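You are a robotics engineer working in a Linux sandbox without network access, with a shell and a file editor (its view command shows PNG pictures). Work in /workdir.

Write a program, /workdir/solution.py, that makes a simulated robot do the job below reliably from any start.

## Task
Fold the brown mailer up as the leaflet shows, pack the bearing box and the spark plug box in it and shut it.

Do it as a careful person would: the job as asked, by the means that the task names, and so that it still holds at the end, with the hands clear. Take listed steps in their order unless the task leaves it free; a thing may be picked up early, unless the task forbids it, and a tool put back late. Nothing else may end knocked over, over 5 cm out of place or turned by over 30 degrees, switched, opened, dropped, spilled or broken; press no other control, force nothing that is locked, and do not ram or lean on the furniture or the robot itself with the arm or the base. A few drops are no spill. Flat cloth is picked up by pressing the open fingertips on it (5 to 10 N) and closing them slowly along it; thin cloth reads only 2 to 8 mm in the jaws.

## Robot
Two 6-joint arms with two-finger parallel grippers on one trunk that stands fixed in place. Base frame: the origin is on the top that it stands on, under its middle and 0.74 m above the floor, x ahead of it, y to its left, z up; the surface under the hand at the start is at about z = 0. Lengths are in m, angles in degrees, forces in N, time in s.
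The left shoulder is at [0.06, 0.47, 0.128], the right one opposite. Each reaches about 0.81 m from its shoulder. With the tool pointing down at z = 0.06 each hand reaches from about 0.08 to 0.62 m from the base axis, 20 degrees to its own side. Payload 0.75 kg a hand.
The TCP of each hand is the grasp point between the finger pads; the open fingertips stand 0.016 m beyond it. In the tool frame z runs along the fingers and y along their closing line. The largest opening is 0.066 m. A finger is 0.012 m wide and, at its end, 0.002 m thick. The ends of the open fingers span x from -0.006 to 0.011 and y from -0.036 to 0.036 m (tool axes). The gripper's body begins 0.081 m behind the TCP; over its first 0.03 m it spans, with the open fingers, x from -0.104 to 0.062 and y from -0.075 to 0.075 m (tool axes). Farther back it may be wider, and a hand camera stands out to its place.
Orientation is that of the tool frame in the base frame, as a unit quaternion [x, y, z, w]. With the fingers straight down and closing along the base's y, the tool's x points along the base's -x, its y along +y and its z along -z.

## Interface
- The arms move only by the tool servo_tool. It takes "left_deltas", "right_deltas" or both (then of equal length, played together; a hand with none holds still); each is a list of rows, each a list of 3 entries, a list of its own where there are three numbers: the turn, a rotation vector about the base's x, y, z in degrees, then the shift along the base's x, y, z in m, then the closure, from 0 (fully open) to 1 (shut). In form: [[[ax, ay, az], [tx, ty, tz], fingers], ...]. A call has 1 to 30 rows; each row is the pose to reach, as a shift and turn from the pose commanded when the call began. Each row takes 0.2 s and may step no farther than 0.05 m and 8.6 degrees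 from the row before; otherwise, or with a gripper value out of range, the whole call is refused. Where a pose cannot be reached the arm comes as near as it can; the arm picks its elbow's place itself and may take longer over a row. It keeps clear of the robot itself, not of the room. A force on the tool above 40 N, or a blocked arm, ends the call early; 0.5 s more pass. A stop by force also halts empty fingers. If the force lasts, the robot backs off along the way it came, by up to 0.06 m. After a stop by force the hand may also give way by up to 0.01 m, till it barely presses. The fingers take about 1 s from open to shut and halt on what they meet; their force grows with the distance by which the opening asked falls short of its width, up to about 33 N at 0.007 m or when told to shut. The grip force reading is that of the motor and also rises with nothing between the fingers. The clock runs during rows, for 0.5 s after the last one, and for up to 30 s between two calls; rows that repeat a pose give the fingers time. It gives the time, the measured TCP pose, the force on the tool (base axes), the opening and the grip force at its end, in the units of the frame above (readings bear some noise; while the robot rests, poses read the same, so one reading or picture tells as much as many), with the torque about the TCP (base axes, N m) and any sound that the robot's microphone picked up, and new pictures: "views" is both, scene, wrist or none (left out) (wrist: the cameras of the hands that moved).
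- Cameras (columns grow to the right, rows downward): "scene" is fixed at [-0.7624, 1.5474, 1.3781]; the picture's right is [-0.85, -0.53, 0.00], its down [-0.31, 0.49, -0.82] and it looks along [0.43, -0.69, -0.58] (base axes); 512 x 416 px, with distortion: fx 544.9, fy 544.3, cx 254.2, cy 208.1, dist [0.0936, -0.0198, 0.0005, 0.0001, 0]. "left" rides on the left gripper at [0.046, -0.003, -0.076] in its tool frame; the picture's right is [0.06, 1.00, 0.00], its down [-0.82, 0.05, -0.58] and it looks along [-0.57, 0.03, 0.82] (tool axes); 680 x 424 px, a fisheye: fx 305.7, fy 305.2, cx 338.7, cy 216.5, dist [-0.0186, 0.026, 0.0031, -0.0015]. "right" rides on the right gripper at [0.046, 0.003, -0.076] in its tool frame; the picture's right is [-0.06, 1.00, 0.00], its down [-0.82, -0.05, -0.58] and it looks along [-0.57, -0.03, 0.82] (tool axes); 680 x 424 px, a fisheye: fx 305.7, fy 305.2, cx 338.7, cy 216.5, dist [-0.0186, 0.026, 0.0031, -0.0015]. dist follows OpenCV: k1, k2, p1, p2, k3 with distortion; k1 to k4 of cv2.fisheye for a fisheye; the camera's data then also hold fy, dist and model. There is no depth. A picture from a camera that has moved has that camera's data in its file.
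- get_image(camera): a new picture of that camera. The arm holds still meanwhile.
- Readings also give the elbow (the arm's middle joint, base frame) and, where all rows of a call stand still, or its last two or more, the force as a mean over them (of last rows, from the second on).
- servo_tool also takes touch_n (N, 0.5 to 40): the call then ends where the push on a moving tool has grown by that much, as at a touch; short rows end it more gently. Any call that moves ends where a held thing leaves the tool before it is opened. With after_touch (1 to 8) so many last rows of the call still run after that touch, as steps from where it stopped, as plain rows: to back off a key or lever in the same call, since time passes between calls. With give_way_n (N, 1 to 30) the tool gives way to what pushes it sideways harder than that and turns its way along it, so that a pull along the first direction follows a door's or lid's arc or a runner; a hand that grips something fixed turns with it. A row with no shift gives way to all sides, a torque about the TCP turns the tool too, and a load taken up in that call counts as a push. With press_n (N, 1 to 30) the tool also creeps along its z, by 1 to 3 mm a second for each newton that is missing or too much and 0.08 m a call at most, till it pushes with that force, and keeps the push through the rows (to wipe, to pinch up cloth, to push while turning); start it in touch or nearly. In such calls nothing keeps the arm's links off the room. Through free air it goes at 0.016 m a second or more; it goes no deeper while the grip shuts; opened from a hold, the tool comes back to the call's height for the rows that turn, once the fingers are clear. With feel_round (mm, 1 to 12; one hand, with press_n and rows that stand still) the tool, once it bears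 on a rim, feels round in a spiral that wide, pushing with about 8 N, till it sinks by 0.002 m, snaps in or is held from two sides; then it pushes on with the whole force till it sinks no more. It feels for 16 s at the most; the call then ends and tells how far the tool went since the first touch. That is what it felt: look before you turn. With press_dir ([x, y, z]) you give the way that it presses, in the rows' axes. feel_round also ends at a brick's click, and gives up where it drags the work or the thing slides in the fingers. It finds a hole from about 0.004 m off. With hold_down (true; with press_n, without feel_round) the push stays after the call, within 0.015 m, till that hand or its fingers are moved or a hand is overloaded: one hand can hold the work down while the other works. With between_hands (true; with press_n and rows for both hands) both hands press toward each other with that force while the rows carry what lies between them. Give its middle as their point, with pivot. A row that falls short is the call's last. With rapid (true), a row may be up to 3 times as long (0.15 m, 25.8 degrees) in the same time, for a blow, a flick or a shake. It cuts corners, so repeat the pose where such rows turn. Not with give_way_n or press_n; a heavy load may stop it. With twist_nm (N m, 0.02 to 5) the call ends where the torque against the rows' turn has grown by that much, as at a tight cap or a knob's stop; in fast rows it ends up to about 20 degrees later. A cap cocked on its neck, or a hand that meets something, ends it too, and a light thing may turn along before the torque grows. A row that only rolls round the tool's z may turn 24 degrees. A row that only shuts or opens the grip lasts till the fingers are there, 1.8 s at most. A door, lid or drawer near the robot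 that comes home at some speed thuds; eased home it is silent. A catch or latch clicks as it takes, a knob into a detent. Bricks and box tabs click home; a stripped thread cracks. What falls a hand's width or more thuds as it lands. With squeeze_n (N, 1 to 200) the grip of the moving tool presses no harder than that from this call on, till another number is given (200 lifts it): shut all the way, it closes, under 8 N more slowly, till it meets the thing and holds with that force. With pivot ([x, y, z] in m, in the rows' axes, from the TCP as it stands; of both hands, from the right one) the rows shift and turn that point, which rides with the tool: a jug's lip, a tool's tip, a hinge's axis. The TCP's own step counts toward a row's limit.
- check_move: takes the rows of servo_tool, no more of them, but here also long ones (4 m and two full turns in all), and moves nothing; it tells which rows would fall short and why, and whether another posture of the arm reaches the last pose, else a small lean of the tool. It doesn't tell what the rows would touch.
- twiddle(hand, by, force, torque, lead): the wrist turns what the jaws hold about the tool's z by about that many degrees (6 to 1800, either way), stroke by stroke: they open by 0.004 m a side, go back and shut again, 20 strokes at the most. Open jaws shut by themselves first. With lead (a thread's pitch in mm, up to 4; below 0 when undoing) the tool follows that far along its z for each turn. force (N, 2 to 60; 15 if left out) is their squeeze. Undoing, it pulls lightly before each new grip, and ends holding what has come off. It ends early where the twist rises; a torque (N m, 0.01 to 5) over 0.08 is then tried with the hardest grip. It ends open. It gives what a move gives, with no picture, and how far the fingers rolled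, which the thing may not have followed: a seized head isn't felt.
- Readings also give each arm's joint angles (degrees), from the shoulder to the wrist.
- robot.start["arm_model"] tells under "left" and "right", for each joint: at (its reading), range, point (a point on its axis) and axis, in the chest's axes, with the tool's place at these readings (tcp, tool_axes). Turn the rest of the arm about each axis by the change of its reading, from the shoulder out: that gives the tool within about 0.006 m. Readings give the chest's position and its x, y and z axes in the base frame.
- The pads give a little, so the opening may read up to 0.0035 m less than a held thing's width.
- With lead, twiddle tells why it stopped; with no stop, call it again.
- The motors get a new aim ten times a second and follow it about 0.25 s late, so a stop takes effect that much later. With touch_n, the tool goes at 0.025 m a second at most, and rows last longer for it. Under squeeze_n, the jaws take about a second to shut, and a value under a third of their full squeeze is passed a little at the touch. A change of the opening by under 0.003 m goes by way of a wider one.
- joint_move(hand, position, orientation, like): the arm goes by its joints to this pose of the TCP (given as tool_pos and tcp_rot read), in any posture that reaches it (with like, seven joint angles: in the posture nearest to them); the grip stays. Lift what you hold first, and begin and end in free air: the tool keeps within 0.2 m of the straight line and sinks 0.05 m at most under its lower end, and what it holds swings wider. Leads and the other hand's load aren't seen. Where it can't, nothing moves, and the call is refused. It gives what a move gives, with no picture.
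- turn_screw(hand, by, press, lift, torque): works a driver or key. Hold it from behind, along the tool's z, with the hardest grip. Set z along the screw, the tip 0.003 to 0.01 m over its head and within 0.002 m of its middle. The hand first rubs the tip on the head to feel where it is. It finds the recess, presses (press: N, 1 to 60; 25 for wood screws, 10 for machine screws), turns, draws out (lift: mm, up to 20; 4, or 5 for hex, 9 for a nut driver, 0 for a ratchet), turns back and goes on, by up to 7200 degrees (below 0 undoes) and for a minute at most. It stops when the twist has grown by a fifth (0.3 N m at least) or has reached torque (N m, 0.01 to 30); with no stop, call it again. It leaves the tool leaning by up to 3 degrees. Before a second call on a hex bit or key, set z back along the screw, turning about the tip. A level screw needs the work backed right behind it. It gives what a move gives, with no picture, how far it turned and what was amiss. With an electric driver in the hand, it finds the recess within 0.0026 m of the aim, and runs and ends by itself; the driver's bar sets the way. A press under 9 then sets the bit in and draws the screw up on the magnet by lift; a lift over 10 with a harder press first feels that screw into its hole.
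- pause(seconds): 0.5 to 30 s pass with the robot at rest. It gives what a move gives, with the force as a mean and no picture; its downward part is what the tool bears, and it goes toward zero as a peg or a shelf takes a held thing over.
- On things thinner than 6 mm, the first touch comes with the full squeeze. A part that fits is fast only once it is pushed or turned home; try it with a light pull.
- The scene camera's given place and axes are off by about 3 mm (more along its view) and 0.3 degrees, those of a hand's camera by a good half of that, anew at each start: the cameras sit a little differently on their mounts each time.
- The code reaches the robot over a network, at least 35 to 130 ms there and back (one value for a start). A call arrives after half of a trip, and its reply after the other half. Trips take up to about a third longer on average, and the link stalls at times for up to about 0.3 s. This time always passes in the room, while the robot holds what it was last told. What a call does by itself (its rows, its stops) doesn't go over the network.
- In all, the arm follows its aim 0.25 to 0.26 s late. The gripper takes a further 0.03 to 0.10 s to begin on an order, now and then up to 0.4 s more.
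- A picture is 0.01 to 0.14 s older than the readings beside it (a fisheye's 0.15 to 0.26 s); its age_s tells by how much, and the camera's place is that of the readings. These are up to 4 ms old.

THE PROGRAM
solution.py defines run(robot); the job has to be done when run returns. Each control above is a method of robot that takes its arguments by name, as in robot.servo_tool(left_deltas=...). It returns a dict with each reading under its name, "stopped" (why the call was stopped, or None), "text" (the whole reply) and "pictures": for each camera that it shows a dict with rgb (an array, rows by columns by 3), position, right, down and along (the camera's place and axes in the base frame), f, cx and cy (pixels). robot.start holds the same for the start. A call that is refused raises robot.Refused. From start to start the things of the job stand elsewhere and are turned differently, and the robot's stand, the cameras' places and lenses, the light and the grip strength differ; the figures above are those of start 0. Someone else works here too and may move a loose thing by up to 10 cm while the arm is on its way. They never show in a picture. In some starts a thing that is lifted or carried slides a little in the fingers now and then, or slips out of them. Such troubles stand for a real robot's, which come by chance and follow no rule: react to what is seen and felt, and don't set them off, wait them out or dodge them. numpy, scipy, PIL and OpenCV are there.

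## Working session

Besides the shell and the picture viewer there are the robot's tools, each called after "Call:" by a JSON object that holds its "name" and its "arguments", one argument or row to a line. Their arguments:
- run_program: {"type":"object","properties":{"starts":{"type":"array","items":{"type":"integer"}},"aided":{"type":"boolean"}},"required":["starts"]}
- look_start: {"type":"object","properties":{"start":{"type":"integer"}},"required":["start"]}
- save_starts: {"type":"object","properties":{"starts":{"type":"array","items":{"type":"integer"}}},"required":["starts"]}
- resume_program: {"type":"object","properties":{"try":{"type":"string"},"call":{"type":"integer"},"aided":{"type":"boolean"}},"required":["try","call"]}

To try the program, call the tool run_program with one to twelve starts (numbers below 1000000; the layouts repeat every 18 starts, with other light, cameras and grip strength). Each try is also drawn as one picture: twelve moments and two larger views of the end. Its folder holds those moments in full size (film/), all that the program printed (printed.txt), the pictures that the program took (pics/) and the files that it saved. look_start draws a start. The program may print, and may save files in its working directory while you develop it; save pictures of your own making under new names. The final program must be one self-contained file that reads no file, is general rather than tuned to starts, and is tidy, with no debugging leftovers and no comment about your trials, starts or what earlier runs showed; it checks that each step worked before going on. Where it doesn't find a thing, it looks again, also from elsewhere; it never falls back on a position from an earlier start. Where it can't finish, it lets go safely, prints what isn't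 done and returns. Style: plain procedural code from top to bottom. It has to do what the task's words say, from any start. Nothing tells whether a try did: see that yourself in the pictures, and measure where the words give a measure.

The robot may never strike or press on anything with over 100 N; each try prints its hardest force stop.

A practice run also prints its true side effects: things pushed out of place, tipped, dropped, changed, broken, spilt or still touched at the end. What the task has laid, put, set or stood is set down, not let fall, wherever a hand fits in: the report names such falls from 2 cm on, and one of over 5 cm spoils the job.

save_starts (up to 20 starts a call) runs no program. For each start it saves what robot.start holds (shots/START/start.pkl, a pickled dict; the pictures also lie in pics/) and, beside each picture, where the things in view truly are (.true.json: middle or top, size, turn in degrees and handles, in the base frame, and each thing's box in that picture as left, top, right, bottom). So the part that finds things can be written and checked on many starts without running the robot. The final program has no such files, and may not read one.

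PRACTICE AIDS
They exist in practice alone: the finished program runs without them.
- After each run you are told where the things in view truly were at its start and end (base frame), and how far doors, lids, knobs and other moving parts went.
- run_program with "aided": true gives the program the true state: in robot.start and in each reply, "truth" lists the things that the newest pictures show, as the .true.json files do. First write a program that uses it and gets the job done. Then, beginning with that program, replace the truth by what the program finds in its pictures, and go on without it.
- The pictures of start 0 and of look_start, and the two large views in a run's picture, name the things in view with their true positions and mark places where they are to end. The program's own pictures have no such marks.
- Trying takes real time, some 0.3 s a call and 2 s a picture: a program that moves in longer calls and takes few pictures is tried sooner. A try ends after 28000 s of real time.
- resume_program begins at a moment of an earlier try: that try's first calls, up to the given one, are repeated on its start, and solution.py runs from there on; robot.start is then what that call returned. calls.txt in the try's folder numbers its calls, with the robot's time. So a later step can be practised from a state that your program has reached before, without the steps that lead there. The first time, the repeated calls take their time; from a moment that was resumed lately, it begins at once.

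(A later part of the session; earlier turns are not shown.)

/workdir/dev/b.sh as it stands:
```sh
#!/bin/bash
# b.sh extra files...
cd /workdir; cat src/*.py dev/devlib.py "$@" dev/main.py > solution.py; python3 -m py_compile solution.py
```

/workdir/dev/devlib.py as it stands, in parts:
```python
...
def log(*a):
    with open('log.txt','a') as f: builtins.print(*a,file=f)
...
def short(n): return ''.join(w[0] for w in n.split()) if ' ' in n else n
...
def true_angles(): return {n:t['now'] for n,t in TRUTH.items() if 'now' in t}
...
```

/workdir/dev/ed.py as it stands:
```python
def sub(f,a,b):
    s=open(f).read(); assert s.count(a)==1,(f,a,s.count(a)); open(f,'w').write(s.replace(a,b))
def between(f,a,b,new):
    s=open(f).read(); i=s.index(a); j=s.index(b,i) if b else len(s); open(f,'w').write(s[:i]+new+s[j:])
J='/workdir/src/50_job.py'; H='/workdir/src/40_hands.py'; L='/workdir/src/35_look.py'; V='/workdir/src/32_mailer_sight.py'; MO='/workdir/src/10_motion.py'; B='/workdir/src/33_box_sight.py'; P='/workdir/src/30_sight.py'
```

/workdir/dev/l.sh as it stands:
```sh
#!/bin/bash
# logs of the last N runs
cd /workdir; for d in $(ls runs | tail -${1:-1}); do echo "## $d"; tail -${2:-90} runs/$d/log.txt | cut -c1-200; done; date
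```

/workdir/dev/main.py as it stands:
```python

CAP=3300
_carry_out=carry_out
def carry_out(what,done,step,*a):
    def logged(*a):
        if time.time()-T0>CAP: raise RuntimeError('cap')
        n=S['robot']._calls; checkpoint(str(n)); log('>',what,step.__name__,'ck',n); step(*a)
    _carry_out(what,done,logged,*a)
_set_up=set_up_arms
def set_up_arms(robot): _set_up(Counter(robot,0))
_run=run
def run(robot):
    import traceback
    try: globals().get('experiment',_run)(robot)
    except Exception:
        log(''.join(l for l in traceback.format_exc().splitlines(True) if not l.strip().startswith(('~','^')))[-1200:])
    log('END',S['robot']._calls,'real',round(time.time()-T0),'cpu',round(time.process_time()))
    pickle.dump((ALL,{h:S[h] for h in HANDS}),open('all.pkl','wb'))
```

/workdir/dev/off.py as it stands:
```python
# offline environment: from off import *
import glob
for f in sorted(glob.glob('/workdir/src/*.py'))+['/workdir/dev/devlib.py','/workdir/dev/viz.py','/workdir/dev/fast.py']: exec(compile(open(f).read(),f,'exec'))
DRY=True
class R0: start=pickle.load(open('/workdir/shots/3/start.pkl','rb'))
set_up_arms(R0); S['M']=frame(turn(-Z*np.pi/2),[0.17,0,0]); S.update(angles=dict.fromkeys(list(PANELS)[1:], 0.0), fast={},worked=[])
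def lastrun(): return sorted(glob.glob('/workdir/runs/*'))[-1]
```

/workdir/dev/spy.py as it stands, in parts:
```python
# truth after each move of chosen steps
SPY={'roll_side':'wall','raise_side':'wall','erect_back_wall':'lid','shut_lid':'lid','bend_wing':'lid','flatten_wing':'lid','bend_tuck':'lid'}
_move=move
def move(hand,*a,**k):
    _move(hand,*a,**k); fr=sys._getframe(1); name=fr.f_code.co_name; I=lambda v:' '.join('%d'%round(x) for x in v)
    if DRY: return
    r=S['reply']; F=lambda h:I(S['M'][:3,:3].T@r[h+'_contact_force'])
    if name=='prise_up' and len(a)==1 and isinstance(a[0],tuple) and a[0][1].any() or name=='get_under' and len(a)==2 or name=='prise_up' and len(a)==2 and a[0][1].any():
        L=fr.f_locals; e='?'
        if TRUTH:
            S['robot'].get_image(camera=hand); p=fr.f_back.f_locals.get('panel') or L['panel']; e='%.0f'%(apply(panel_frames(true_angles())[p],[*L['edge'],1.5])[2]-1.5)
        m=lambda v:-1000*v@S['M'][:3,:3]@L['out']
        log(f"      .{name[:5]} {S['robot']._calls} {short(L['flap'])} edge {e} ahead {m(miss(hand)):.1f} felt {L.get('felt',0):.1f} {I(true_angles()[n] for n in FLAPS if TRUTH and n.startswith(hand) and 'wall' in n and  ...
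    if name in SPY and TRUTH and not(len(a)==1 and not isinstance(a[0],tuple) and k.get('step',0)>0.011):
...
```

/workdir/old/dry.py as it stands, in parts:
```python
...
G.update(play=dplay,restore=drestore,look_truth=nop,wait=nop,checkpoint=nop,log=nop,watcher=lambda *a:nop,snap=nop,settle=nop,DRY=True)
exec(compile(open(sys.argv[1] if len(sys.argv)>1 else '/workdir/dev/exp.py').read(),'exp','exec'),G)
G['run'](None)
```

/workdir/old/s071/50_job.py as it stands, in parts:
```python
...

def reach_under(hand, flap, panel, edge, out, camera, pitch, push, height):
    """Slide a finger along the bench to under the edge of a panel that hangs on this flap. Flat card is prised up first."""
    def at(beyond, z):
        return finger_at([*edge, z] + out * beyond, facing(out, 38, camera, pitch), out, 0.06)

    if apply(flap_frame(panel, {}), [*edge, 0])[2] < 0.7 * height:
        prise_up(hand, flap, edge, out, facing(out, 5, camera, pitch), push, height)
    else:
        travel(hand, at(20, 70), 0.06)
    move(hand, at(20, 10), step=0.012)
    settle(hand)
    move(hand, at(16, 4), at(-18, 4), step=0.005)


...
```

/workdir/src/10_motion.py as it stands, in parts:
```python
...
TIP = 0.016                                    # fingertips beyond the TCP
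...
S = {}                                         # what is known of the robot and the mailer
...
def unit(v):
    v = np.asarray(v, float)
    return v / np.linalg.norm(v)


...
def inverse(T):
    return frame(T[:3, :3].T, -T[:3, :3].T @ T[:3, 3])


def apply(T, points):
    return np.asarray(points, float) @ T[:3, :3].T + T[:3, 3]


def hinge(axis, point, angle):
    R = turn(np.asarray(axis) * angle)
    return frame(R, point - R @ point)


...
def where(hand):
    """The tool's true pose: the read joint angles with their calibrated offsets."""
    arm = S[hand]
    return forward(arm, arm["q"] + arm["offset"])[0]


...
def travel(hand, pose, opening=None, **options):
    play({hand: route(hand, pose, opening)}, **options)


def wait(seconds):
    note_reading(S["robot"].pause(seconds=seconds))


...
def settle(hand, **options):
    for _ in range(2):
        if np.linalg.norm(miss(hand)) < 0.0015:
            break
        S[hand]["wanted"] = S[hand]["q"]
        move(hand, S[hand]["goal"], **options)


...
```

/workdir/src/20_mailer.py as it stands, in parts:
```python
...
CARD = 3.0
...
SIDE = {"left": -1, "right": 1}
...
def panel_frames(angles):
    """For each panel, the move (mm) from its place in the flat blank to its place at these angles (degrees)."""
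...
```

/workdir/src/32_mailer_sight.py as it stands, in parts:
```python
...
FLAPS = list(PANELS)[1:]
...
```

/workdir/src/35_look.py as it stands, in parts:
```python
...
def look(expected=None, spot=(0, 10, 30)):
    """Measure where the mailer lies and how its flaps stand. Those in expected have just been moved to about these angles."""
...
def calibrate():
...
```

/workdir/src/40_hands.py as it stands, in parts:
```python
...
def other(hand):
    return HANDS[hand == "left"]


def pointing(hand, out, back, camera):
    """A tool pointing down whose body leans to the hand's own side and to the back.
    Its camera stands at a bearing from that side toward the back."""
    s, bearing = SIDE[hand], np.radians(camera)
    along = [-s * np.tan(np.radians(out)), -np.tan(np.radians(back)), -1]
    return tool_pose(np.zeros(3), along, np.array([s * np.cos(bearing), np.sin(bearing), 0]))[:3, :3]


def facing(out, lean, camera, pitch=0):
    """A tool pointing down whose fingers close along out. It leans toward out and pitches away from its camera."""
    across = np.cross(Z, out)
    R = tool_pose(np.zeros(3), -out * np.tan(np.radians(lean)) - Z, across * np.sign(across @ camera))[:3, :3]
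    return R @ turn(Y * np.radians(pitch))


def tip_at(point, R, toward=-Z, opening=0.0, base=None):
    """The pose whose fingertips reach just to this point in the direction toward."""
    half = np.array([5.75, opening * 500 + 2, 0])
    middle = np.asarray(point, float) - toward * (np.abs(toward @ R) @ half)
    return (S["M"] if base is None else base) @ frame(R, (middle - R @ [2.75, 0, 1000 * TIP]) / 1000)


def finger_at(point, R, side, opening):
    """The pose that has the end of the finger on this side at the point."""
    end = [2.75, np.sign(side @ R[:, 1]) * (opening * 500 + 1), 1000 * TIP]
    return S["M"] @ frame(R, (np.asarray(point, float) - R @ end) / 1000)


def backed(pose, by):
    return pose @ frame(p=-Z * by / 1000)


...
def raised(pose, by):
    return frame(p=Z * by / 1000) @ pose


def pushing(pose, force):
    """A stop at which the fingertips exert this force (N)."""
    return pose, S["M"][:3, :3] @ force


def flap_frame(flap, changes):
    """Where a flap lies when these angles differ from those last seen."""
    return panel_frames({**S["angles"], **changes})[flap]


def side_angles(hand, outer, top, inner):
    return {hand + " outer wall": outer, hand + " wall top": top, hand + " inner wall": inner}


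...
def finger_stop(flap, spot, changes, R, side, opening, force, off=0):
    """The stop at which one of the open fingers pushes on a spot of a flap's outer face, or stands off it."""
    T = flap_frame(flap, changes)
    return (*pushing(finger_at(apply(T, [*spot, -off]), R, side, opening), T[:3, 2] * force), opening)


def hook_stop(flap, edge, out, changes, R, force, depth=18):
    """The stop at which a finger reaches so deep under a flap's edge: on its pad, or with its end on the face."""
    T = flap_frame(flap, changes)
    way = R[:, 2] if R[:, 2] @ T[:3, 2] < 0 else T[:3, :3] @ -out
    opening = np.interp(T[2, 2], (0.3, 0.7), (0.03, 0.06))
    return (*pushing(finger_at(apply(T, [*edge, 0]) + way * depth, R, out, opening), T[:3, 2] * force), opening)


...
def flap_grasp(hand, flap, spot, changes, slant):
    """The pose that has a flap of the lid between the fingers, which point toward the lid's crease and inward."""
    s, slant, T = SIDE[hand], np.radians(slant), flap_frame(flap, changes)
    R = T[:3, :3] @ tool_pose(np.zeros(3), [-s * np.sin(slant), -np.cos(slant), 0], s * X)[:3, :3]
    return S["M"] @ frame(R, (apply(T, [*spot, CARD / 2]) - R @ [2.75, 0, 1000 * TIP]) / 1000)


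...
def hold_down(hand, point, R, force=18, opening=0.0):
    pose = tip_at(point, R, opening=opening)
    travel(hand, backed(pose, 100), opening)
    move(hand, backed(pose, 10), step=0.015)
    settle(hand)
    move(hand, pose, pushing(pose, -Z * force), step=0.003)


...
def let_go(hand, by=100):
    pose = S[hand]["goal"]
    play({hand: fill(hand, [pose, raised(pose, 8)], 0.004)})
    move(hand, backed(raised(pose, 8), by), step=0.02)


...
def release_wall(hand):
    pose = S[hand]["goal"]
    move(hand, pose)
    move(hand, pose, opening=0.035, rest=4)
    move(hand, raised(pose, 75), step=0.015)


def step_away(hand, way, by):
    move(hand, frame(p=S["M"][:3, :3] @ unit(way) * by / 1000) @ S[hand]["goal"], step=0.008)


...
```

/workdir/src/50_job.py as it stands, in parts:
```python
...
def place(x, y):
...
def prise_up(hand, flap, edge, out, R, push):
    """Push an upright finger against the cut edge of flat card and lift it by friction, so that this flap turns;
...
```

```bash
cd /workdir; grep -n "lift_edge(" old/s068/50_job.py | cut -c1-170; grep -n "def edge_stop" -A8 old/s068/*.py | cut -c1-190
cat > dev/front_exp.py <<'EOF'
def experiment(robot):
    set_up_arms(robot); S.update(angles=dict.fromkeys(FLAPS, 0.0), fast={}, worked=[])
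    calibrate(); k0=int(abs(S['M'][0,3])*1e6)%6
    def trials(hand,flap,panel,edge,out,camera,pitch,variants,angle,press):
        def at(bend,beyond,across=0,along=0):
            T=panel_frames({flap:bend})[flap]
            return pushing(finger_at(apply(T,[*edge,0]+out*(beyond+1)),facing(out,lean,camera,pitch),out,0.06),T[:3,:3]@(Z*across-out*along))
        def spy(bend):
            S['robot'].get_image(camera=hand); A=true_angles(); T=panel_frames(A)[panel]; r=S['reply']
            t=max([1000*apply(inverse(S['M'])@where(hand),[0.00275,k*(r[hand+'_opening']/2+0.001),TIP]) for k in(-1,1)],key=lambda t:t@out)
            rel=apply(inverse(T),t)-[*edge,0]; F=(S['M'][:3,:3]@T[:3,:3]).T@r[hand+'_contact_force']
            return f"{bend:.0f}:[{A[flap]:.0f}"+(f"/{A[panel]:.0f}" if panel!=flap else '')+f" r{rel@out:.1f} n{rel[2]:.1f} F{F@out:.0f}]"
        for k,(lean,push,mode) in enumerate(variants):
            o=[]
            try:
                travel(hand,raised(at(0,7)[0],60),0.06); move(hand,raised(at(0,7)[0],7),step=0.012); settle(hand)
                move(hand,at(0,7,-2),at(0,0,-2,2),at(0,0,-2,push),step=0.002); o.append(spy(0))
                bends=np.linspace(0,angle,5)[1:]
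                if mode=='steps':
                    for b in bends: move(hand,at(b,0,2,push),step=0.003); o.append(spy(b))
                else: move(hand,*[at(b,0,2,push) for b in bends],step=mode); o.append(spy(angle))
                move(hand,at(angle,0),at(angle,12),step=0.006); o.append(spy(-1))
                move(hand,raised(S[hand]['goal'],20))
                if true_angles()[flap]>1.5 or true_angles()[panel]>1.5:
                    top=finger_at([*edge,CARD]-out*15,facing(out,15,camera,pitch),out,0.06)
                    move(hand,raised(top,60),raised(top,6),step=0.012); move(hand,pushing(top,-Z*6),step=0.004,rest=5); move(hand,raised(top,25),step=0.01); o.append(spy(-2))
            except Failed as e:
                o.append('FAILED '+str(e)[:30]); move(hand,raised(S[hand]['goal'],25),step=0.005)
            log(short(flap),'lean',lean,'push',push,mode,*o)
        move(hand,raised(S[hand]['goal'],50))
    V=[(5,15,'steps'),(5,22,0.006),(14,22,'steps'),(5,15,0.006),(14,15,0.003),(5,22,'steps')]
    place(0.19,0.07); hold_down("right", (-48, 27, CARD), pointing("right", 24, 16, 96))
    trials('left','front wall','front wall',(-76,-119.5),-Y,-X,-10,(V*2)[k0:k0+4],42,0); let_go('right'); look()
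    place(0.11,0.05); hold_down("left", (8, 13, CARD), pointing("left", 19, -27, -88), 14)
    V=[(5,12,'steps'),(5,12,0.008),(5,8,0.008)]
    trials('right','back wall','lid',(98,216.5),unit([0.33,0.944,0]),X,0,(V*2)[k0%3:k0%3+2],26,0); let_go('left')
EOF
dev/b.sh dev/aided.py dev/front_exp.py
```

```text
102:def lift_edge(hand, flap, edge, out, R, follow, angle, push, lift):
133:    lift_edge("right", "lid", edge, out, facing(out, 15, X), 0.5, 40, 14, 2)
153:    lift_edge("left", "front wall", edge, -Y, facing(-Y, 28, X), 0, 48, 16, 5)
old/s068/50_job.py:81:def edge_stop(flap, edge, out, R, follow, angle, beyond, force):
old/s068/50_job.py-82-    """The stop at which a finger's end meets a flap's cut edge. The tool turns by this share of the flap's angle."""
old/s068/50_job.py-83-    T = panel_frames({flap: angle})[flap]
old/s068/50_job.py-84-    R = panel_frames({flap: follow * angle})[flap][:3, :3] @ R
old/s068/50_job.py-85-    return pushing(finger_at(apply(T, [*edge, 0] + out * (beyond + 1)), R, out, 0.03), T[:3, :3] @ force)
old/s068/50_job.py-86-
old/s068/50_job.py-87-
old/s068/50_job.py-88-def prise_up(hand, flap, edge, out, R, follow, angle, push, lift):
old/s068/50_job.py-89-    """Push a finger against a flat flap's cut edge and bend the flap up by friction.
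```

Call:
{"name": "run_program", "arguments": {
  "starts": [0,12,3],
  "aided": true
}}

```text
start 0: the program ran to its end; ended at 242 s after 142 calls; force stops 0; side effects: none; picture: runs/073_start0/film.png
truly, at the start (base frame, m): brown mailer middle [0.187, 0.042, 0.002], turned -97.0 degrees; bearing box middle [0.244, -0.221, 0.009], turned 7.0 degrees; brown mailer inside top [0.191, 0.041, 0.003], turned -97.0 degrees; spark plug box middle [0.025, 0.25, 0.011], turned 33.0 degrees; brown mailer left back ear middle [0.287, 0.145, 0.002], turned to 0.0 degrees (shut 90.0, open 0.0); brown mailer left lid wing middle [0.374, 0.125, 0.002], turned to 0.0 degrees (shut 90.0, open 0.0); brown mailer right back ear middle [0.259, -0.083, 0.002], turned to 0.0 degrees (shut 90.0, open 0.0); brown mailer left wall top middle [0.207, 0.2, 0.002], turned to 0.0 degrees (shut 90.0, open 0.0); brown mailer left outer wall middle [0.202, 0.166, 0.002], turned to -0.0 degrees (shut 90.0, open 0.0); brown mailer left inner wall middle [0.211, 0.234, 0.002], turned to 0.0 degrees (shut 90.0, open 0.0); brown mailer right lid wing middle [0.348, -0.084, 0.002], turned to 0.0 degrees (shut 90.0, open 0.0); brown mailer right outer wall middle [0.172, -0.082, 0.002], turned to -0.0 degrees (shut 90.0, open 0.0); brown mailer right wall top middle [0.168, -0.117, 0.002], turned to 0.0 degrees (shut 90.0, open 0.0); brown mailer back wall middle [0.275, 0.031, 0.002], turned to -0.0 degrees (shut 90.0, open 0.0); brown mailer right inner wall middle [0.164, -0.151, 0.002], turned to 0.0 degrees (shut 90.0, open 0.0); brown mailer lid middle [0.361, 0.021, 0.002], turned to -0.0 degrees (shut 90.0, open 0.0)
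truly, at the end (base frame, m): brown mailer middle [0.115, 0.049, 0.002], turned -92.0 degrees; bearing box middle [0.244, -0.221, 0.009], turned 7.0 degrees; brown mailer inside top [0.119, 0.049, 0.003], turned -92.0 degrees; spark plug box middle [0.025, 0.25, 0.011], turned 33.0 degrees; brown mailer right lid wing middle [0.287, -0.061, 0.004], turned to 0.0 degrees (shut 90.0, open 0.0); brown mailer front wall middle [0.028, 0.052, 0.006], turned to 9.1 degrees (shut 90.0, open 0.0); brown mailer lid middle [0.289, 0.044, 0.004], turned to 2.1 degrees (shut 90.0, open 0.0); brown mailer right back ear middle [0.198, -0.068, 0.002], turned to 0.1 degrees (shut 90.0, open 0.0); brown mailer tuck flap middle [0.372, 0.042, 0.007], turned to 0.1 degrees (shut 90.0, open 0.0); brown mailer left front ear middle [0.032, 0.167, 0.006], turned to 0.1 degrees (shut 90.0, open 0.0); brown mailer left outer wall middle [0.118, 0.174, 0.002], turned to 0.1 degrees (shut 90.0, open 0.0); brown mailer back wall middle [0.203, 0.047, 0.002], turned to -0.0 degrees (shut 90.0, open 0.0); brown mailer left wall top middle [0.119, 0.209, 0.002], turned to -0.0 degrees (shut 90.0, open 0.0); brown mailer right front ear middle [0.025, -0.063, 0.006], turned to -0.0 degrees (shut 90.0, open 0.0); brown mailer left back ear middle [0.205, 0.162, 0.002], turned to 0.1 degrees (shut 90.0, open 0.0); brown mailer right outer wall middle [0.111, -0.076, 0.002], turned to 0.0 degrees (shut 90.0, open 0.0)
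truly, parts that move: brown mailer left back ear turns from 90 (shut) to 0 (open) degrees: 0 at the start, -0.1 to 0.1 on the way, 0.1 at the end; brown mailer left lid wing turns from 90 (shut) to 0 (open) degrees: 0 at the start, 0 to 0.1 on the way, 0.1 at the end; brown mailer right back ear turns from 90 (shut) to 0 (open) degrees: 0 at the start, 0 to 0.1 on the way, 0.1 at the end; brown mailer left wall top turns from 90 (shut) to 0 (open) degrees: 0 at the start, 0 to 0 on the way, -0 at the end; brown mailer left outer wall turns from 90 (shut) to 0 (open) degrees: -0 at the start, -0 to 0.2 on the way, 0.1 at the end; brown mailer left inner wall turns from 90 (shut) to 0 (open) degrees: 0 at the start, 0 to 0 on the way, -0 at the end; brown mailer right lid wing turns from 90 (shut) to 0 (open) degrees: 0 at the start, 0 to 6.2 on the way, 0 at the end; brown mailer right outer wall turns from 90 (shut) to 0 (open) degrees: -0 at the start, -0 to 0.1 on the way, 0 at the end

start 12: the program ran to its end; ended at 219 s after 128 calls; force stops 0; side effects: none; picture: runs/073_start12/film.png
truly, at the start (base frame, m): brown mailer middle [0.183, 0.089, 0.002], turned -106.0 degrees; bearing box middle [0.219, -0.258, 0.009], turned 106.0 degrees; brown mailer inside top [0.187, 0.088, 0.003], turned -106.0 degrees; spark plug box middle [0.281, 0.385, 0.011], turned -164.0 degrees; brown mailer right lid wing middle [0.322, -0.061, 0.002], turned to 0.0 degrees (shut 90.0, open 0.0); brown mailer lid middle [0.351, 0.04, 0.002], turned to -0.0 degrees (shut 90.0, open 0.0); brown mailer tuck flap middle [0.43, 0.017, 0.002], turned to -0.0 degrees (shut 90.0, open 0.0); brown mailer back wall middle [0.268, 0.065, 0.002], turned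 to -0.0 degrees (shut 90.0, open 0.0); brown mailer right back ear middle [0.234, -0.045, 0.002], turned to 0.0 degrees (shut 90.0, open 0.0); mailer leaflet middle [0.564, -0.034, 0.133], turned -97.0 degrees; brown mailer left lid wing middle [0.38, 0.141, 0.002], turned to 0.0 degrees (shut 90.0, open 0.0); brown mailer left back ear middle [0.298, 0.175, 0.002], turned to 0.0 degrees (shut 90.0, open 0.0); brown mailer right outer wall middle [0.148, -0.031, 0.002], turned to -0.0 degrees (shut 90.0, open 0.0); brown mailer right wall top middle [0.139, -0.064, 0.002], turned to 0.0 degrees (shut 90.0, open 0.0); brown mailer left inner wall middle [0.237, 0.276, 0.002], turned to 0.0 degrees (shut 90.0, open 0.0); brown mailer right inner wall middle [0.129, -0.097, 0.002], turned to 0.0 degrees (shut 90.0, open 0.0)
truly, at the end (base frame, m): brown mailer middle [0.111, 0.054, 0.002], turned -91.0 degrees; bearing box middle [0.219, -0.258, 0.009], turned 106.0 degrees; brown mailer inside top [0.115, 0.054, 0.003], turned -91.0 degrees; spark plug box middle [0.281, 0.385, 0.011], turned -164.0 degrees; brown mailer right lid wing middle [0.284, -0.054, 0.003], turned to 0.0 degrees (shut 90.0, open 0.0); brown mailer front wall middle [0.023, 0.056, 0.002], turned to 0.2 degrees (shut 90.0, open 0.0); brown mailer lid middle [0.286, 0.051, 0.003], turned to 1.5 degrees (shut 90.0, open 0.0); brown mailer right back ear middle [0.196, -0.062, 0.002], turned to 0.0 degrees (shut 90.0, open 0.0); brown mailer tuck flap middle [0.368, 0.049, 0.005], turned to 0.1 degrees (shut 90.0, open 0.0); brown mailer left front ear middle [0.027, 0.171, 0.002], turned to 0.1 degrees (shut 90.0, open 0.0); brown mailer left outer wall middle [0.114, 0.179, 0.002], turned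 to 0.0 degrees (shut 90.0, open 0.0); brown mailer back wall middle [0.199, 0.053, 0.002], turned to -0.0 degrees (shut 90.0, open 0.0); brown mailer left wall top middle [0.114, 0.214, 0.002], turned to 0.0 degrees (shut 90.0, open 0.0); brown mailer left back ear middle [0.2, 0.168, 0.002], turned to 0.0 degrees (shut 90.0, open 0.0); brown mailer right front ear middle [0.022, -0.059, 0.002], turned to 0.0 degrees (shut 90.0, open 0.0); brown mailer right outer wall middle [0.109, -0.071, 0.002], turned to 0.0 degrees (shut 90.0, open 0.0)
truly, parts that move: brown mailer right lid wing turns from 90 (shut) to 0 (open) degrees: 0 at the start, 0 to 7.2 on the way, 0 at the end; brown mailer lid turns from 90 (shut) to 0 (open) degrees: -0 at the start, -0.1 to 17.7 on the way, 1.5 at the end; brown mailer tuck flap turns from 90 (shut) to 0 (open) degrees: -0 at the start, -0.4 to 0.1 on the way, 0.1 at the end; brown mailer back wall turns from 90 (shut) to 0 (open) degrees: -0 at the start, -0 to 13.8 on the way, -0 at the end; brown mailer right back ear turns from 90 (shut) to 0 (open) degrees: 0 at the start, 0 to 0 on the way, 0 at the end; brown mailer left lid wing turns from 90 (shut) to 0 (open) degrees: 0 at the start, 0 to 0.1 on the way, 0.1 at the end; brown mailer left back ear turns from 90 (shut) to 0 (open) degrees: 0 at the start, -0.1 to 0.2 on the way, 0 at the end; brown mailer right outer wall turns from 90 (shut) to 0 (open) degrees: -0 at the start, -0 to 0.1 on the way, 0 at the end

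start 3: the program ran to its end; ended at 224 s after 133 calls; force stops 0; side effects: none; picture: runs/073_start3/film.png
truly, at the start (base frame, m): brown mailer middle [0.171, 0.003, 0.002], turned -102.0 degrees; bearing box middle [0.237, -0.275, 0.009], turned -1.0 degrees; brown mailer inside top [0.175, 0.003, 0.003], turned -102.0 degrees; spark plug box middle [0.206, 0.303, 0.011], turned 139.0 degrees; brown mailer right lid wing middle [0.32, -0.136, 0.002], turned to 0.0 degrees (shut 90.0, open 0.0); brown mailer lid middle [0.342, -0.033, 0.002], turned to -0.0 degrees (shut 90.0, open 0.0); brown mailer right back ear middle [0.232, -0.127, 0.002], turned to 0.0 degrees (shut 90.0, open 0.0); brown mailer left lid wing middle [0.364, 0.069, 0.002], turned to 0.0 degrees (shut 90.0, open 0.0); brown mailer left back ear middle [0.28, 0.098, 0.002], turned to 0.0 degrees (shut 90.0, open 0.0); brown mailer tuck flap middle [0.423, -0.051, 0.002], turned to -0.0 degrees (shut 90.0, open 0.0); brown mailer back wall middle [0.257, -0.015, 0.002], turned to -0.0 degrees (shut 90.0, open 0.0); mailer leaflet middle [0.55, -0.058, 0.133], turned -97.0 degrees; brown mailer left inner wall middle [0.212, 0.193, 0.002], turned to 0.0 degrees (shut 90.0, open 0.0); brown mailer left wall top middle [0.205, 0.16, 0.002], turned to 0.0 degrees (shut 90.0, open 0.0); brown mailer right outer wall middle [0.145, -0.119, 0.002], turned to -0.0 degrees (shut 90.0, open 0.0); brown mailer left outer wall middle [0.197, 0.126, 0.002], turned to -0.0 degrees (shut 90.0, open 0.0)
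truly, at the end (base frame, m): brown mailer middle [0.113, 0.049, 0.002], turned -89.0 degrees; bearing box middle [0.237, -0.275, 0.009], turned -1.0 degrees; brown mailer inside top [0.117, 0.049, 0.003], turned -89.0 degrees; spark plug box middle [0.207, 0.316, 0.011], turned 154.0 degrees; brown mailer right lid wing middle [0.289, -0.055, 0.003], turned to 0.0 degrees (shut 90.0, open 0.0); brown mailer lid middle [0.288, 0.051, 0.003], turned to 1.4 degrees (shut 90.0, open 0.0); brown mailer front wall middle [0.025, 0.048, 0.002], turned to 0.2 degrees (shut 90.0, open 0.0); brown mailer right back ear middle [0.201, -0.065, 0.002], turned to 0.0 degrees (shut 90.0, open 0.0); brown mailer tuck flap middle [0.37, 0.051, 0.005], turned to 0.3 degrees (shut 90.0, open 0.0); brown mailer left front ear middle [0.025, 0.163, 0.002], turned to 0.0 degrees (shut 90.0, open 0.0); brown mailer left outer wall middle [0.112, 0.174, 0.002], turned to 0.1 degrees (shut 90.0, open 0.0); brown mailer back wall middle [0.201, 0.05, 0.002], turned to -0.0 degrees (shut 90.0, open 0.0); brown mailer left wall top middle [0.111, 0.209, 0.002], turned to 0.0 degrees (shut 90.0, open 0.0); brown mailer left back ear middle [0.199, 0.165, 0.002], turned to 0.3 degrees (shut 90.0, open 0.0); brown mailer right front ear middle [0.028, -0.067, 0.002], turned to 0.1 degrees (shut 90.0, open 0.0); brown mailer right outer wall middle [0.114, -0.076, 0.002], turned to 0.0 degrees (shut 90.0, open 0.0)
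truly, parts that move: brown mailer right lid wing turns from 90 (shut) to 0 (open) degrees: 0 at the start, 0 to 7.2 on the way, 0 at the end; brown mailer lid turns from 90 (shut) to 0 (open) degrees: -0 at the start, -1.4 to 17.4 on the way, 1.4 at the end; brown mailer right back ear turns from 90 (shut) to 0 (open) degrees: 0 at the start, 0 to 0 on the way, 0 at the end; brown mailer left lid wing turns from 90 (shut) to 0 (open) degrees: 0 at the start, 0 to 0.1 on the way, 0.1 at the end; brown mailer left back ear turns from 90 (shut) to 0 (open) degrees: 0 at the start, 0 to 0.4 on the way, 0.3 at the end; brown mailer tuck flap turns from 90 (shut) to 0 (open) degrees: -0 at the start, -0 to 0.4 on the way, 0.3 at the end; brown mailer back wall turns from 90 (shut) to 0 (open) degrees: -0 at the start, -0 to 12.9 on the way, -0 at the end; brown mailer left inner wall turns from 90 (shut) to 0 (open) degrees: 0 at the start, 0 to 0 on the way, 0 at the end
```

```bash
cd /workdir; dev/l.sh 3
```

```text
## 073_start0
  slide_blank n=21 t=41 (190,72,-91) e(-4,-2,0.5) [2% 312/316] 
fw lean 5 push 15 0.006 0:[0 r-1.4 n0.6 F11] 42:[6 r-22.2 n31.1 F0] -1:[6 r-1.8 n44.6 F-0] -2:[5 r-12.1 n22.6 F1]
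fw lean 14 push 15 0.003 0:[5 r-6.0 n-4.0 F7] 42:[38 r-7.3 n-0.2 F4] -1:[15 r5.2 n32.5 F-2] -2:[8 r-11.3 n18.8 F1]
fw lean 5 push 22 steps 0:[8 r-6.7 n-6.2 F12] 10:[16 r-7.7 n-5.2 F9] 21:[26 r-8.9 n-4.8 F6] 32:[34 r-10.1 n-3.9 F6] 42:[42 r-11.1 n-2.7 F5] -1:[18 r6.7 n30.2 F-2] -2:[8 r-12.1 n18.0 F0]
fw lean 5 push 15 steps 0:[8 r-7.3 n-6.7 F5] 10:[16 r-8.0 n-5.8 F3] 21:[25 r-8.9 n-4.6 F2] 32:[32 r-9.0 n-2.9 F2] 42:[39 r-8.7 n-1.1 F1] -1:[15 r4.0 n33.0 F-1] -2:[8 r-10.9 n19.2 F0]
  experiment n=97 t=158 (192,73,-93) e(-4,-2,0.6) [2% 298/319] fw=0/8
  slide_blank n=106 t=180 (115,51,-90) e(-3,-1,0.6) [2% 267/294] fw=0?
bw lean 5 push 12 steps 0:[0/-0 r0.8 n-0.8 F12] 6:[2/2 r-0.5 n0.0 F15] 13:[6/6 r-0.8 n0.2 F15] 20:[9/11 r-0.8 n1.2 F13] 26:[12/17 r-1.2 n1.9 F12] -1:[0/1 r-2.7 n67.0 F-1]
bw lean 5 push 12 0.008 0:[0/1 r-0.6 n-2.3 F11] 26:[12/18 r-2.0 n1.2 F12] -1:[0/2 r-1.4 n60.8 F1] -2:[0/2 r-14.9 n16.0 F1]
END 142 real 270 cpu 5
## 073_start12
  slide_blank n=22 t=44 (187,77,-94) e(-1,4,-0.5) [2% 314/317] 
fw lean 5 push 15 steps 0:[0 r-0.2 n1.5 F12] 10:[6 r-2.2 n1.6 F9] 21:[-0 r-13.4 n19.0 F-0] 32:[-0 r-18.0 n27.1 F-0] 42:[-0 r-23.6 n35.5 F-1] -1:[-0 r-5.4 n48.8 F-1]
fw lean 5 push 22 0.006 0:[0 r-5.1 n1.8 F14] 42:[0 r-28.3 n31.3 F-1] -1:[0 r-5.3 n49.6 F-1]
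fw lean 14 push 22 steps 0:[0 r-5.4 n1.4 F12] 10:[5 r-7.8 n2.0 F9] 21:[-0 r-18.7 n17.2 F1] 32:[-0 r-23.3 n24.4 F-2] 42:[-0 r-27.8 n30.8 F-0] -1:[-0 r-5.1 n49.0 F-1]
fw lean 5 push 15 0.006 0:[-0 r-7.7 n2.0 F2] 42:[0 r-23.5 n34.5 F0] -1:[0 r-6.7 n49.5 F0]
  experiment n=82 t=134 (192,79,-96) e(-1,5,-0.5) [2% 318/320] 
  slide_blank n=91 t=156 (117,54,-91) e(-0,5,-0.3) [2% 293/296] 
bw lean 5 push 12 steps 0:[0/-0 r0.3 n-1.2 F8] 6:[3/2 r-0.6 n-0.0 F11] 13:[6/7 r-1.1 n-0.1 F14] 20:[10/12 r-1.0 n0.9 F10] 26:[14/16 r-1.0 n1.4 F12] -1:[0/2 r-1.4 n66.5 F-0]
bw lean 5 push 12 0.008 0:[0/1 r-1.1 n-3.5 F8] 26:[12/18 r-3.1 n0.2 F11] -1:[0/2 r-1.6 n65.5 F1] -2:[0/2 r-14.8 n18.1 F5]
END 128 real 242 cpu 5
## 073_start3
  slide_blank n=22 t=44 (189,65,-94) e(-3,2,0.2) [2% 317/319] 
fw lean 5 push 15 steps 0:[-0 r-0.1 n1.9 F12] 10:[6 r-0.9 n1.9 F9] 21:[-0 r-13.5 n18.4 F0] 32:[-0 r-19.7 n26.6 F-0] 42:[-0 r-24.5 n34.8 F-0] -1:[-0 r-5.5 n50.5 F-1]
fw lean 5 push 22 0.006 0:[0 r-3.5 n1.9 F15] 42:[0 r-27.9 n30.5 F-0] -1:[0 r-4.5 n49.0 F1]
fw lean 14 push 22 steps 0:[0 r-4.0 n1.7 F16] 10:[5 r-6.6 n2.3 F11] 21:[13 r-8.1 n3.2 F11] 32:[-0 r-24.7 n24.8 F-1] 42:[-0 r-28.4 n30.5 F-1] -1:[-0 r-4.7 n50.0 F1]
fw lean 5 push 15 0.006 0:[-0 r-7.8 n2.5 F4] 42:[-0 r-25.0 n35.2 F-1] -1:[-0 r-4.7 n49.1 F0]
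  experiment n=85 t=138 (193,66,-96) e(-3,3,-0.3) [2% 314/318] 
  slide_blank n=94 t=159 (117,53,-89) e(-3,3,-0.5) [3% 297/300] 
bw lean 5 push 12 steps 0:[0/-0 r2.1 n0.1 F9] 6:[2/2 r1.3 n0.5 F16] 13:[6/6 r1.0 n1.0 F15] 20:[9/11 r1.0 n1.1 F15] 26:[13/15 r0.4 n1.8 F12] -1:[1/-1 r-2.4 n67.4 F0]
bw lean 5 push 12 0.008 0:[1/-1 r1.0 n-0.4 F10] 26:[12/17 r-0.1 n2.3 F12] -1:[0/2 r1.0 n67.3 F3] -2:[0/1 r-15.8 n18.3 F4]
END 133 real 254 cpu 5
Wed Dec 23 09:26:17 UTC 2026
```

```bash
cd /workdir; sed -n '/^def start_back_wall/,/^def raise_back_wall/p;/^def raise_side/,/^def roll_side/p' old/s068/50_job.py
```

```text
def start_back_wall():
    """Lift the lid by a corner, so that the blank can go farther out without meeting anything."""
    place(0.11, 0.05)
    hold_down("left", (8, 13, CARD), pointing("left", 19, -27, -88), 17)
    edge, out = (98, 216.5), unit([0.33, 0.944, 0])
    lift_edge("right", "lid", edge, out, facing(out, 15, X), 0.5, 40, 14, 2)
    R, spot = facing(out, 40, X), np.add(edge, -24 * out[:2])

    def at(wall, lid, force):
        return finger_stop("lid", spot, {"back wall": wall, "lid": lid}, R, out, 0.064, force)

    reach_under("right", edge, out, R, 24, 0.064)
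    move("right", *[at(wall, 17, 3) for wall in (0, 15, 30, 45, 60, 70)], step=0.006)
    wait(5)
    move("right", at(50, 13, 1), at(30, 9, 0), step=0.008)
    step_away("right", out - 0.3 * Z, 40)
    move("right", raised(S["right"]["goal"], 60))
    let_go("left")
    look({"back wall": 30, "lid": 14})


def raise_front_wall():
    place(0.21, 0.05)
    hold_down("right", (-26, 21, CARD), pointing("right", 22, 20, 96))
    edge, R = (-65, -119.5), facing(-Y, 38, X)
    lift_edge("left", "front wall", edge, -Y, facing(-Y, 28, X), 0, 48, 16, 5)

    def at(wall, force, depth=18):
        return hook_stop("front wall", edge, -Y, {"front wall": wall}, R, force, depth)

    begin = S["angles"]["front wall"]
    if begin < 30:
        reach_under("left", edge, -Y, R, 18, 0.03)
    else:
        travel("left", backed(at(begin - 15, 0)[0], 60), 0.03)
        move("left", at(begin - 15, 0), step=0.01)
    move("left", *[at(wall, 8) for wall in (40, 65, 90, 120, 150) if wall > begin], step=0.005)
    wait(12)
    move("left", at(120, 4), at(90, 0), at(65, 0), step=0.008)
    move("left", backed(S["left"]["goal"], 70))
    let_go("right")
    look({"front wall": 84})


def raise_back_wall():
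def raise_side(hand):
    """Prise a flat side up by its edge, which brings the finger under it, and lift it on."""
    s, flap, edge = SIDE[hand], hand + " inner wall", (224.5 * SIDE[hand], 0)
    hold_for_side(other(hand))
    prise_up(hand, flap, edge, s * X, facing(s * X, 15, -Y, 7), -0.45, 50, 15, 4)

    def at(outer, rest, force):
        return hook_stop(flap, edge, s * X, side_angles(hand, outer, 0.2 * rest, 0.8 * rest), facing(s * X, 38, -Y, 5), force)

    move(hand, at(12, 42, 3), at(30, 52, 3), at(50, 58, 3), at(70, 62, 3), step=0.006)
    wait(4)
    move(hand, at(55, 52, 1), at(40, 42, 0), at(25, 32, 0), step=0.008)
    move(hand, backed(S[hand]["goal"], 50), raised(backed(S[hand]["goal"], 80), 30), step=0.015)
    release_for_side(other(hand))
    look(side_angles(hand, 50, 3, 6))


def roll_side(hand):
```

```bash
cd /workdir; cat > /tmp/e2.py <<'EOF'
import sys; sys.path.insert(0,'/workdir/dev')
from ed import *
between(J,'def prise_up(','def raise_back_wall',
'''def lies_flat(flap, edge):
    return apply(flap_frame(flap, {}), [*edge, 0])[2] < 18


def reach_under(hand, flap, edge, out, R, lift=None):
    """Slide a finger under a flap's edge. If that lies on the bench, the other hand lifts it meanwhile."""
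    point = apply(flap_frame(flap, {}), [*edge, 0])
    point[2] = max(point[2] - 20, 4)

    def at(beyond, up=0):
        return finger_at(point + out * beyond + Z * up, R, out, 0.064)

    travel(hand, at(20, 66), 0.064)
    move(hand, at(20, 6), step=0.012)
    settle(hand)
    if lift and lies_flat(flap, edge):
        lift()
    move(hand, at(16), at(-18), step=0.005)


def prise_lid(edge, out):
    """Push a finger against the flat lid's cut edge and bend the lid up by friction."""
    def at(bend, beyond, across=0, along=0):
        T = panel_frames({"back wall": bend})["back wall"]
        pose = finger_at(apply(T, [*edge, 0] + out * (beyond + 1)), facing(out, 5 - bend / 3, X), out, 0.06)
        return pushing(pose, T[:3, :3] @ (Z * across - out * along))

    travel("right", raised(at(0, 7)[0], 70), 0.06)
    move("right", raised(at(0, 7)[0], 7), step=0.012)
    settle("right")
    move("right", at(0, 7, -2), at(0, 0, -2, 2), at(0, 0, -2, 12), step=0.002)
    move("right", *[at(bend, 0, 2, 12) for bend in (7, 15, 25, 35, 45)], at(45, 0), at(45, 20), step=0.006)


def start_back_wall():
    """Lift the lid by a corner, so that the blank can go farther out without meeting anything."""
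    place(0.11, 0.05)
    hold_down("left", (8, 13, CARD), pointing("left", 19, -27, -88), 15)
    edge, out = (98, 216.5), unit([0.33, 0.944, 0])
    R, spot = facing(out, 40, X), np.add(edge, -24 * out[:2])

    def at(wall, lid, force):
        return finger_stop("lid", spot, {"back wall": wall, "lid": lid}, R, out, 0.064, force)

    if lies_flat("lid", edge):
        prise_lid(edge, out)
    reach_under("right", "lid", edge, out, R)
    move("right", *[at(wall, 17, 3) for wall in (0, 15, 30, 45, 60, 70) if wall > S["angles"]["back wall"] - 10], step=0.006)
    wait(5)
    move("right", at(50, 13, 1), at(30, 9, 0), step=0.008)
    step_away("right", out - 0.3 * Z, 40)
    move("right", raised(S["right"]["goal"], 60))
    let_go("left")
    look({"back wall": 30, "lid": 8})


def tip_blank():
    """Press the raised back wall down for a while: the rest of the blank rises like a seesaw."""
    def at(change):
        T = flap_frame("back wall", {"back wall": S["angles"]["back wall"] + change})
        return tip_at(apply(T, [27, 105, CARD]), pointing("right", 19, -18, 98), -T[:3, 2])

    travel("right", backed(at(14), 70), 0.0)
    move("right", at(14), step=0.012)
    settle("right")
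    move("right", at(0), at(-10), at(-20), step=0.004)
    yield
    move("right", at(-10), at(0), at(14), step=0.005)
    move("right", backed(at(14), 50))


def raise_front_wall():
    place(0.21, 0.05)
    edge, R = (-65, -119.5), facing(-Y, 38, X)

    def at(wall, force):
        return hook_stop("front wall", edge, -Y, {"front wall": wall}, R, force)

    reach_under("left", "front wall", edge, -Y, R, tip_blank)
    hold_down("right", (-26, 21, CARD), pointing("right", 22, 20, 96))
    move("left", *[at(wall, 8) for wall in (40, 65, 90, 120, 150) if wall > S["angles"]["front wall"]], step=0.005)
    wait(12)
    move("left", at(120, 4), at(90, 0), at(65, 0), step=0.008)
    move("left", backed(S["left"]["goal"], 70))
    let_go("right")
    look({"front wall": 84})


''')
# plain procedural form: lay the finger, lift, slide in, lower
between(J,'def reach_under(','def prise_lid',
'''def lay_finger(hand, flap, edge, out, R):
    """Lay a finger beside a flap's edge, lower than that or on the bench. Gives the pose in which it is under the edge."""
    point = apply(flap_frame(flap, {}), [*edge, 0])
    point[2] = max(point[2] - 20, 4)

    def at(beyond, up=0):
        return finger_at(point + out * beyond + Z * up, R, out, 0.064)

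    travel(hand, at(20, 66), 0.064)
    move(hand, at(20, 6), step=0.012)
    settle(hand)
    move(hand, at(14), step=0.005)
    return at(-18)


''')
sub(J,'''    reach_under("right", "lid", edge, out, R)
''','''    move("right", lay_finger("right", "lid", edge, out, R), step=0.005)
''')
between(J,'def tip_blank','''    hold_down("right", (-26, 21''',
'''def raise_front_wall():
    """Pressing the back wall down tips the blank like a seesaw, so that a finger gets under the front wall."""
    place(0.21, 0.05)
    edge, R = (-65, -119.5), facing(-Y, 38, X)

    def on_back_wall(change):
        T = flap_frame("back wall", {"back wall": S["angles"]["back wall"] + change})
        return tip_at(apply(T, [27, 105, CARD]), pointing("right", 19, -18, 98), -T[:3, 2])

    def at(wall, force):
        return hook_stop("front wall", edge, -Y, {"front wall": wall}, R, force)

    under = lay_finger("left", "front wall", edge, -Y, R)
    tipped = lies_flat("front wall", edge)
    if tipped:
        travel("right", backed(on_back_wall(14), 70), 0.0)
        move("right", on_back_wall(14), step=0.012)
        settle("right")
        move("right", *map(on_back_wall, (0, -10, -20)), step=0.004)
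    move("left", under, step=0.005)
    if tipped:
        move("right", *map(on_back_wall, (-10, 0, 14)), backed(on_back_wall(14), 30), step=0.005)
''')
between(J,'def raise_side(hand)','def roll_side',
'''def raise_side(hand):
    """The other hand takes the front wall and tilts the mailer back, so that a finger gets under the side."""
    s, flap, holder = SIDE[hand], hand + " inner wall", other(hand)
    edge, R = (227 * s, -30), facing(s * X, 38, -Y, 5)
    tilt = S["M"] @ hinge(X, Y * 0.0565, np.radians(-16)) @ inverse(S["M"])

    def on_front_wall(angle):
        return flap_grasp(holder, "front wall", (-22 * s, -92), {"front wall": angle}, 165)

    def at(outer, depth, force):
        return hook_stop(flap, edge, s * X, side_angles(hand, outer, 0.13 * outer, 0.13 * outer), R, force, depth)

    begin, upright = on_front_wall(S["angles"]["front wall"]), on_front_wall(90)
    travel(holder, backed(begin, 80), 0.04)
    move(holder, begin, step=0.012)
    settle(holder)
    move(holder, begin, opening=0.0, rest=4)
    under = lay_finger(hand, flap, edge, s * X, R)
    if lies_flat(flap, edge):
        move(holder, upright, tilt @ upright, step=0.005)
    move(hand, under, step=0.005)
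    move(holder, upright, pushing(upright, -Z * 10), step=0.004)
    for stop in (at(20, 22, 2), at(35, 24, 3), at(55, 26, 3), at(72, 30, 3), at(88, 34, 3)):
        move(hand, stop, step=0.006)
    wait(4)
    move(hand, at(72, 30, 1), at(55, 24, 0), at(38, 20, 0), step=0.008)
    move(hand, backed(S[hand]["goal"], 50), raised(backed(S[hand]["goal"], 80), 30), step=0.015)
    release_wall(holder)
    look({**side_angles(hand, 49, 2, 2), "front wall": 84})


''')
sub(H,'(0.03, 0.06))','(0.03, 0.064))')
open('/workdir/dev/spy.py','w').write('''# truth after each move of chosen steps
SPY={'roll_side':'wall','raise_side':'wall','raise_front_wall':'lid','prise_lid':'lid','erect_back_wall':'lid','shut_lid':'lid','bend_wing':'lid','flatten_wing':'lid','bend_tuck':'lid'}
_move=move
def move(hand,*a,**k):
    _move(hand,*a,**k); fr=sys._getframe(1); name=fr.f_code.co_name; I=lambda v:' '.join('%d'%round(x) for x in v)
    if DRY: return
    r=S['reply']; F=lambda h:I(S['M'][:3,:3].T@r[h+'_contact_force'])
    if name in SPY and TRUTH and not(len(a)==1 and not isinstance(a[0],tuple) and k.get('step',1)>0.011 and 'opening' not in k):
        side=fr.f_locals.get('hand',hand); S['robot'].get_image(camera=hand); A=true_angles(); t=TRUTH['brown mailer']
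        tip=1000*apply(inverse(S['M'])@where(hand),[0.00275,0,TIP]); rel=1000*apply(inverse(S['M']),t['centre'])
        ks=[side+' outer wall',side+' wall top',side+' inner wall',side+' front ear',side+' back ear','front wall','back wall','lid'] if SPY[name]=='wall' else ['lid','tuck flap','left lid wing','right lid wing','front wall','back wall']
        log(f"      .{name[:7]} {hand[0]}{S['robot']._calls} [{I(A.get(n,0) for n in ks)}] tip {I(tip)} F {F(hand)} op {r[hand+'_opening']*1000:.0f}/{r[hand+'_finger_force']:.0f} M {I(rel)} t{t['tilt']}")
''')
EOF
python3 /tmp/e2.py; dev/b.sh; cd dev; EVERY=1 OMP_NUM_THREADS=1 python3 dry.py 3 | grep -E "prise_lid|lay_finger|start_back|raise_front|raise_side|UNRE|Error|Fail" | cut -c1-170 | head -60
```

```text
r raise_front_wall 154 raise_front_wall finger-1/bw:-3@100 finger+1/lid:5@100 [  66   31   88  -13   37 -110]
r raise_front_wall 157 raise_front_wall finger+1/bw:1@8 finger+1/lid:7@8 [  68   23   90  -13   43 -109]
l raise_side 289 raise_side finger-1/fw:-0@100 [ 81  18 104 -21  42   2]
l raise_side 292 raise_side finger-1/fw:-6@8 [ 62  23  89  23  63 -35]
l raise_side 294 raise_side finger-1/fw:3@77 [ 71  20  99   6  47 -23]
l raise_side 300 release_wall finger-1/fw:3@25 [ 71  20  99   6  47 -23]
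l raise_side 300 release_wall finger-1/fw:-0@100 [ 71  20  99   6  47 -23]
r raise_side 289 raise_side finger+1/fw:-0@100 [ 74  18 103  -2  44 -15]
r raise_side 292 raise_side finger+1/fw:-5@11 [ 62  22  91  24  63 -36]
r raise_side 294 raise_side finger+1/fw:-12@77 [ 71  19 101   7  47 -23]
r raise_side 300 release_wall finger+1/fw:-12@25 [ 71  19 101   7  47 -23]
```

```bash
cd /workdir; grep -h END runs/072*/log.txt | head -3; dev/b.sh dev/aided.py dev/spy.py
```

```text
END 206 real 461 cpu 11
END 200 real 456 cpu 12
END 233 real 523 cpu 13
```

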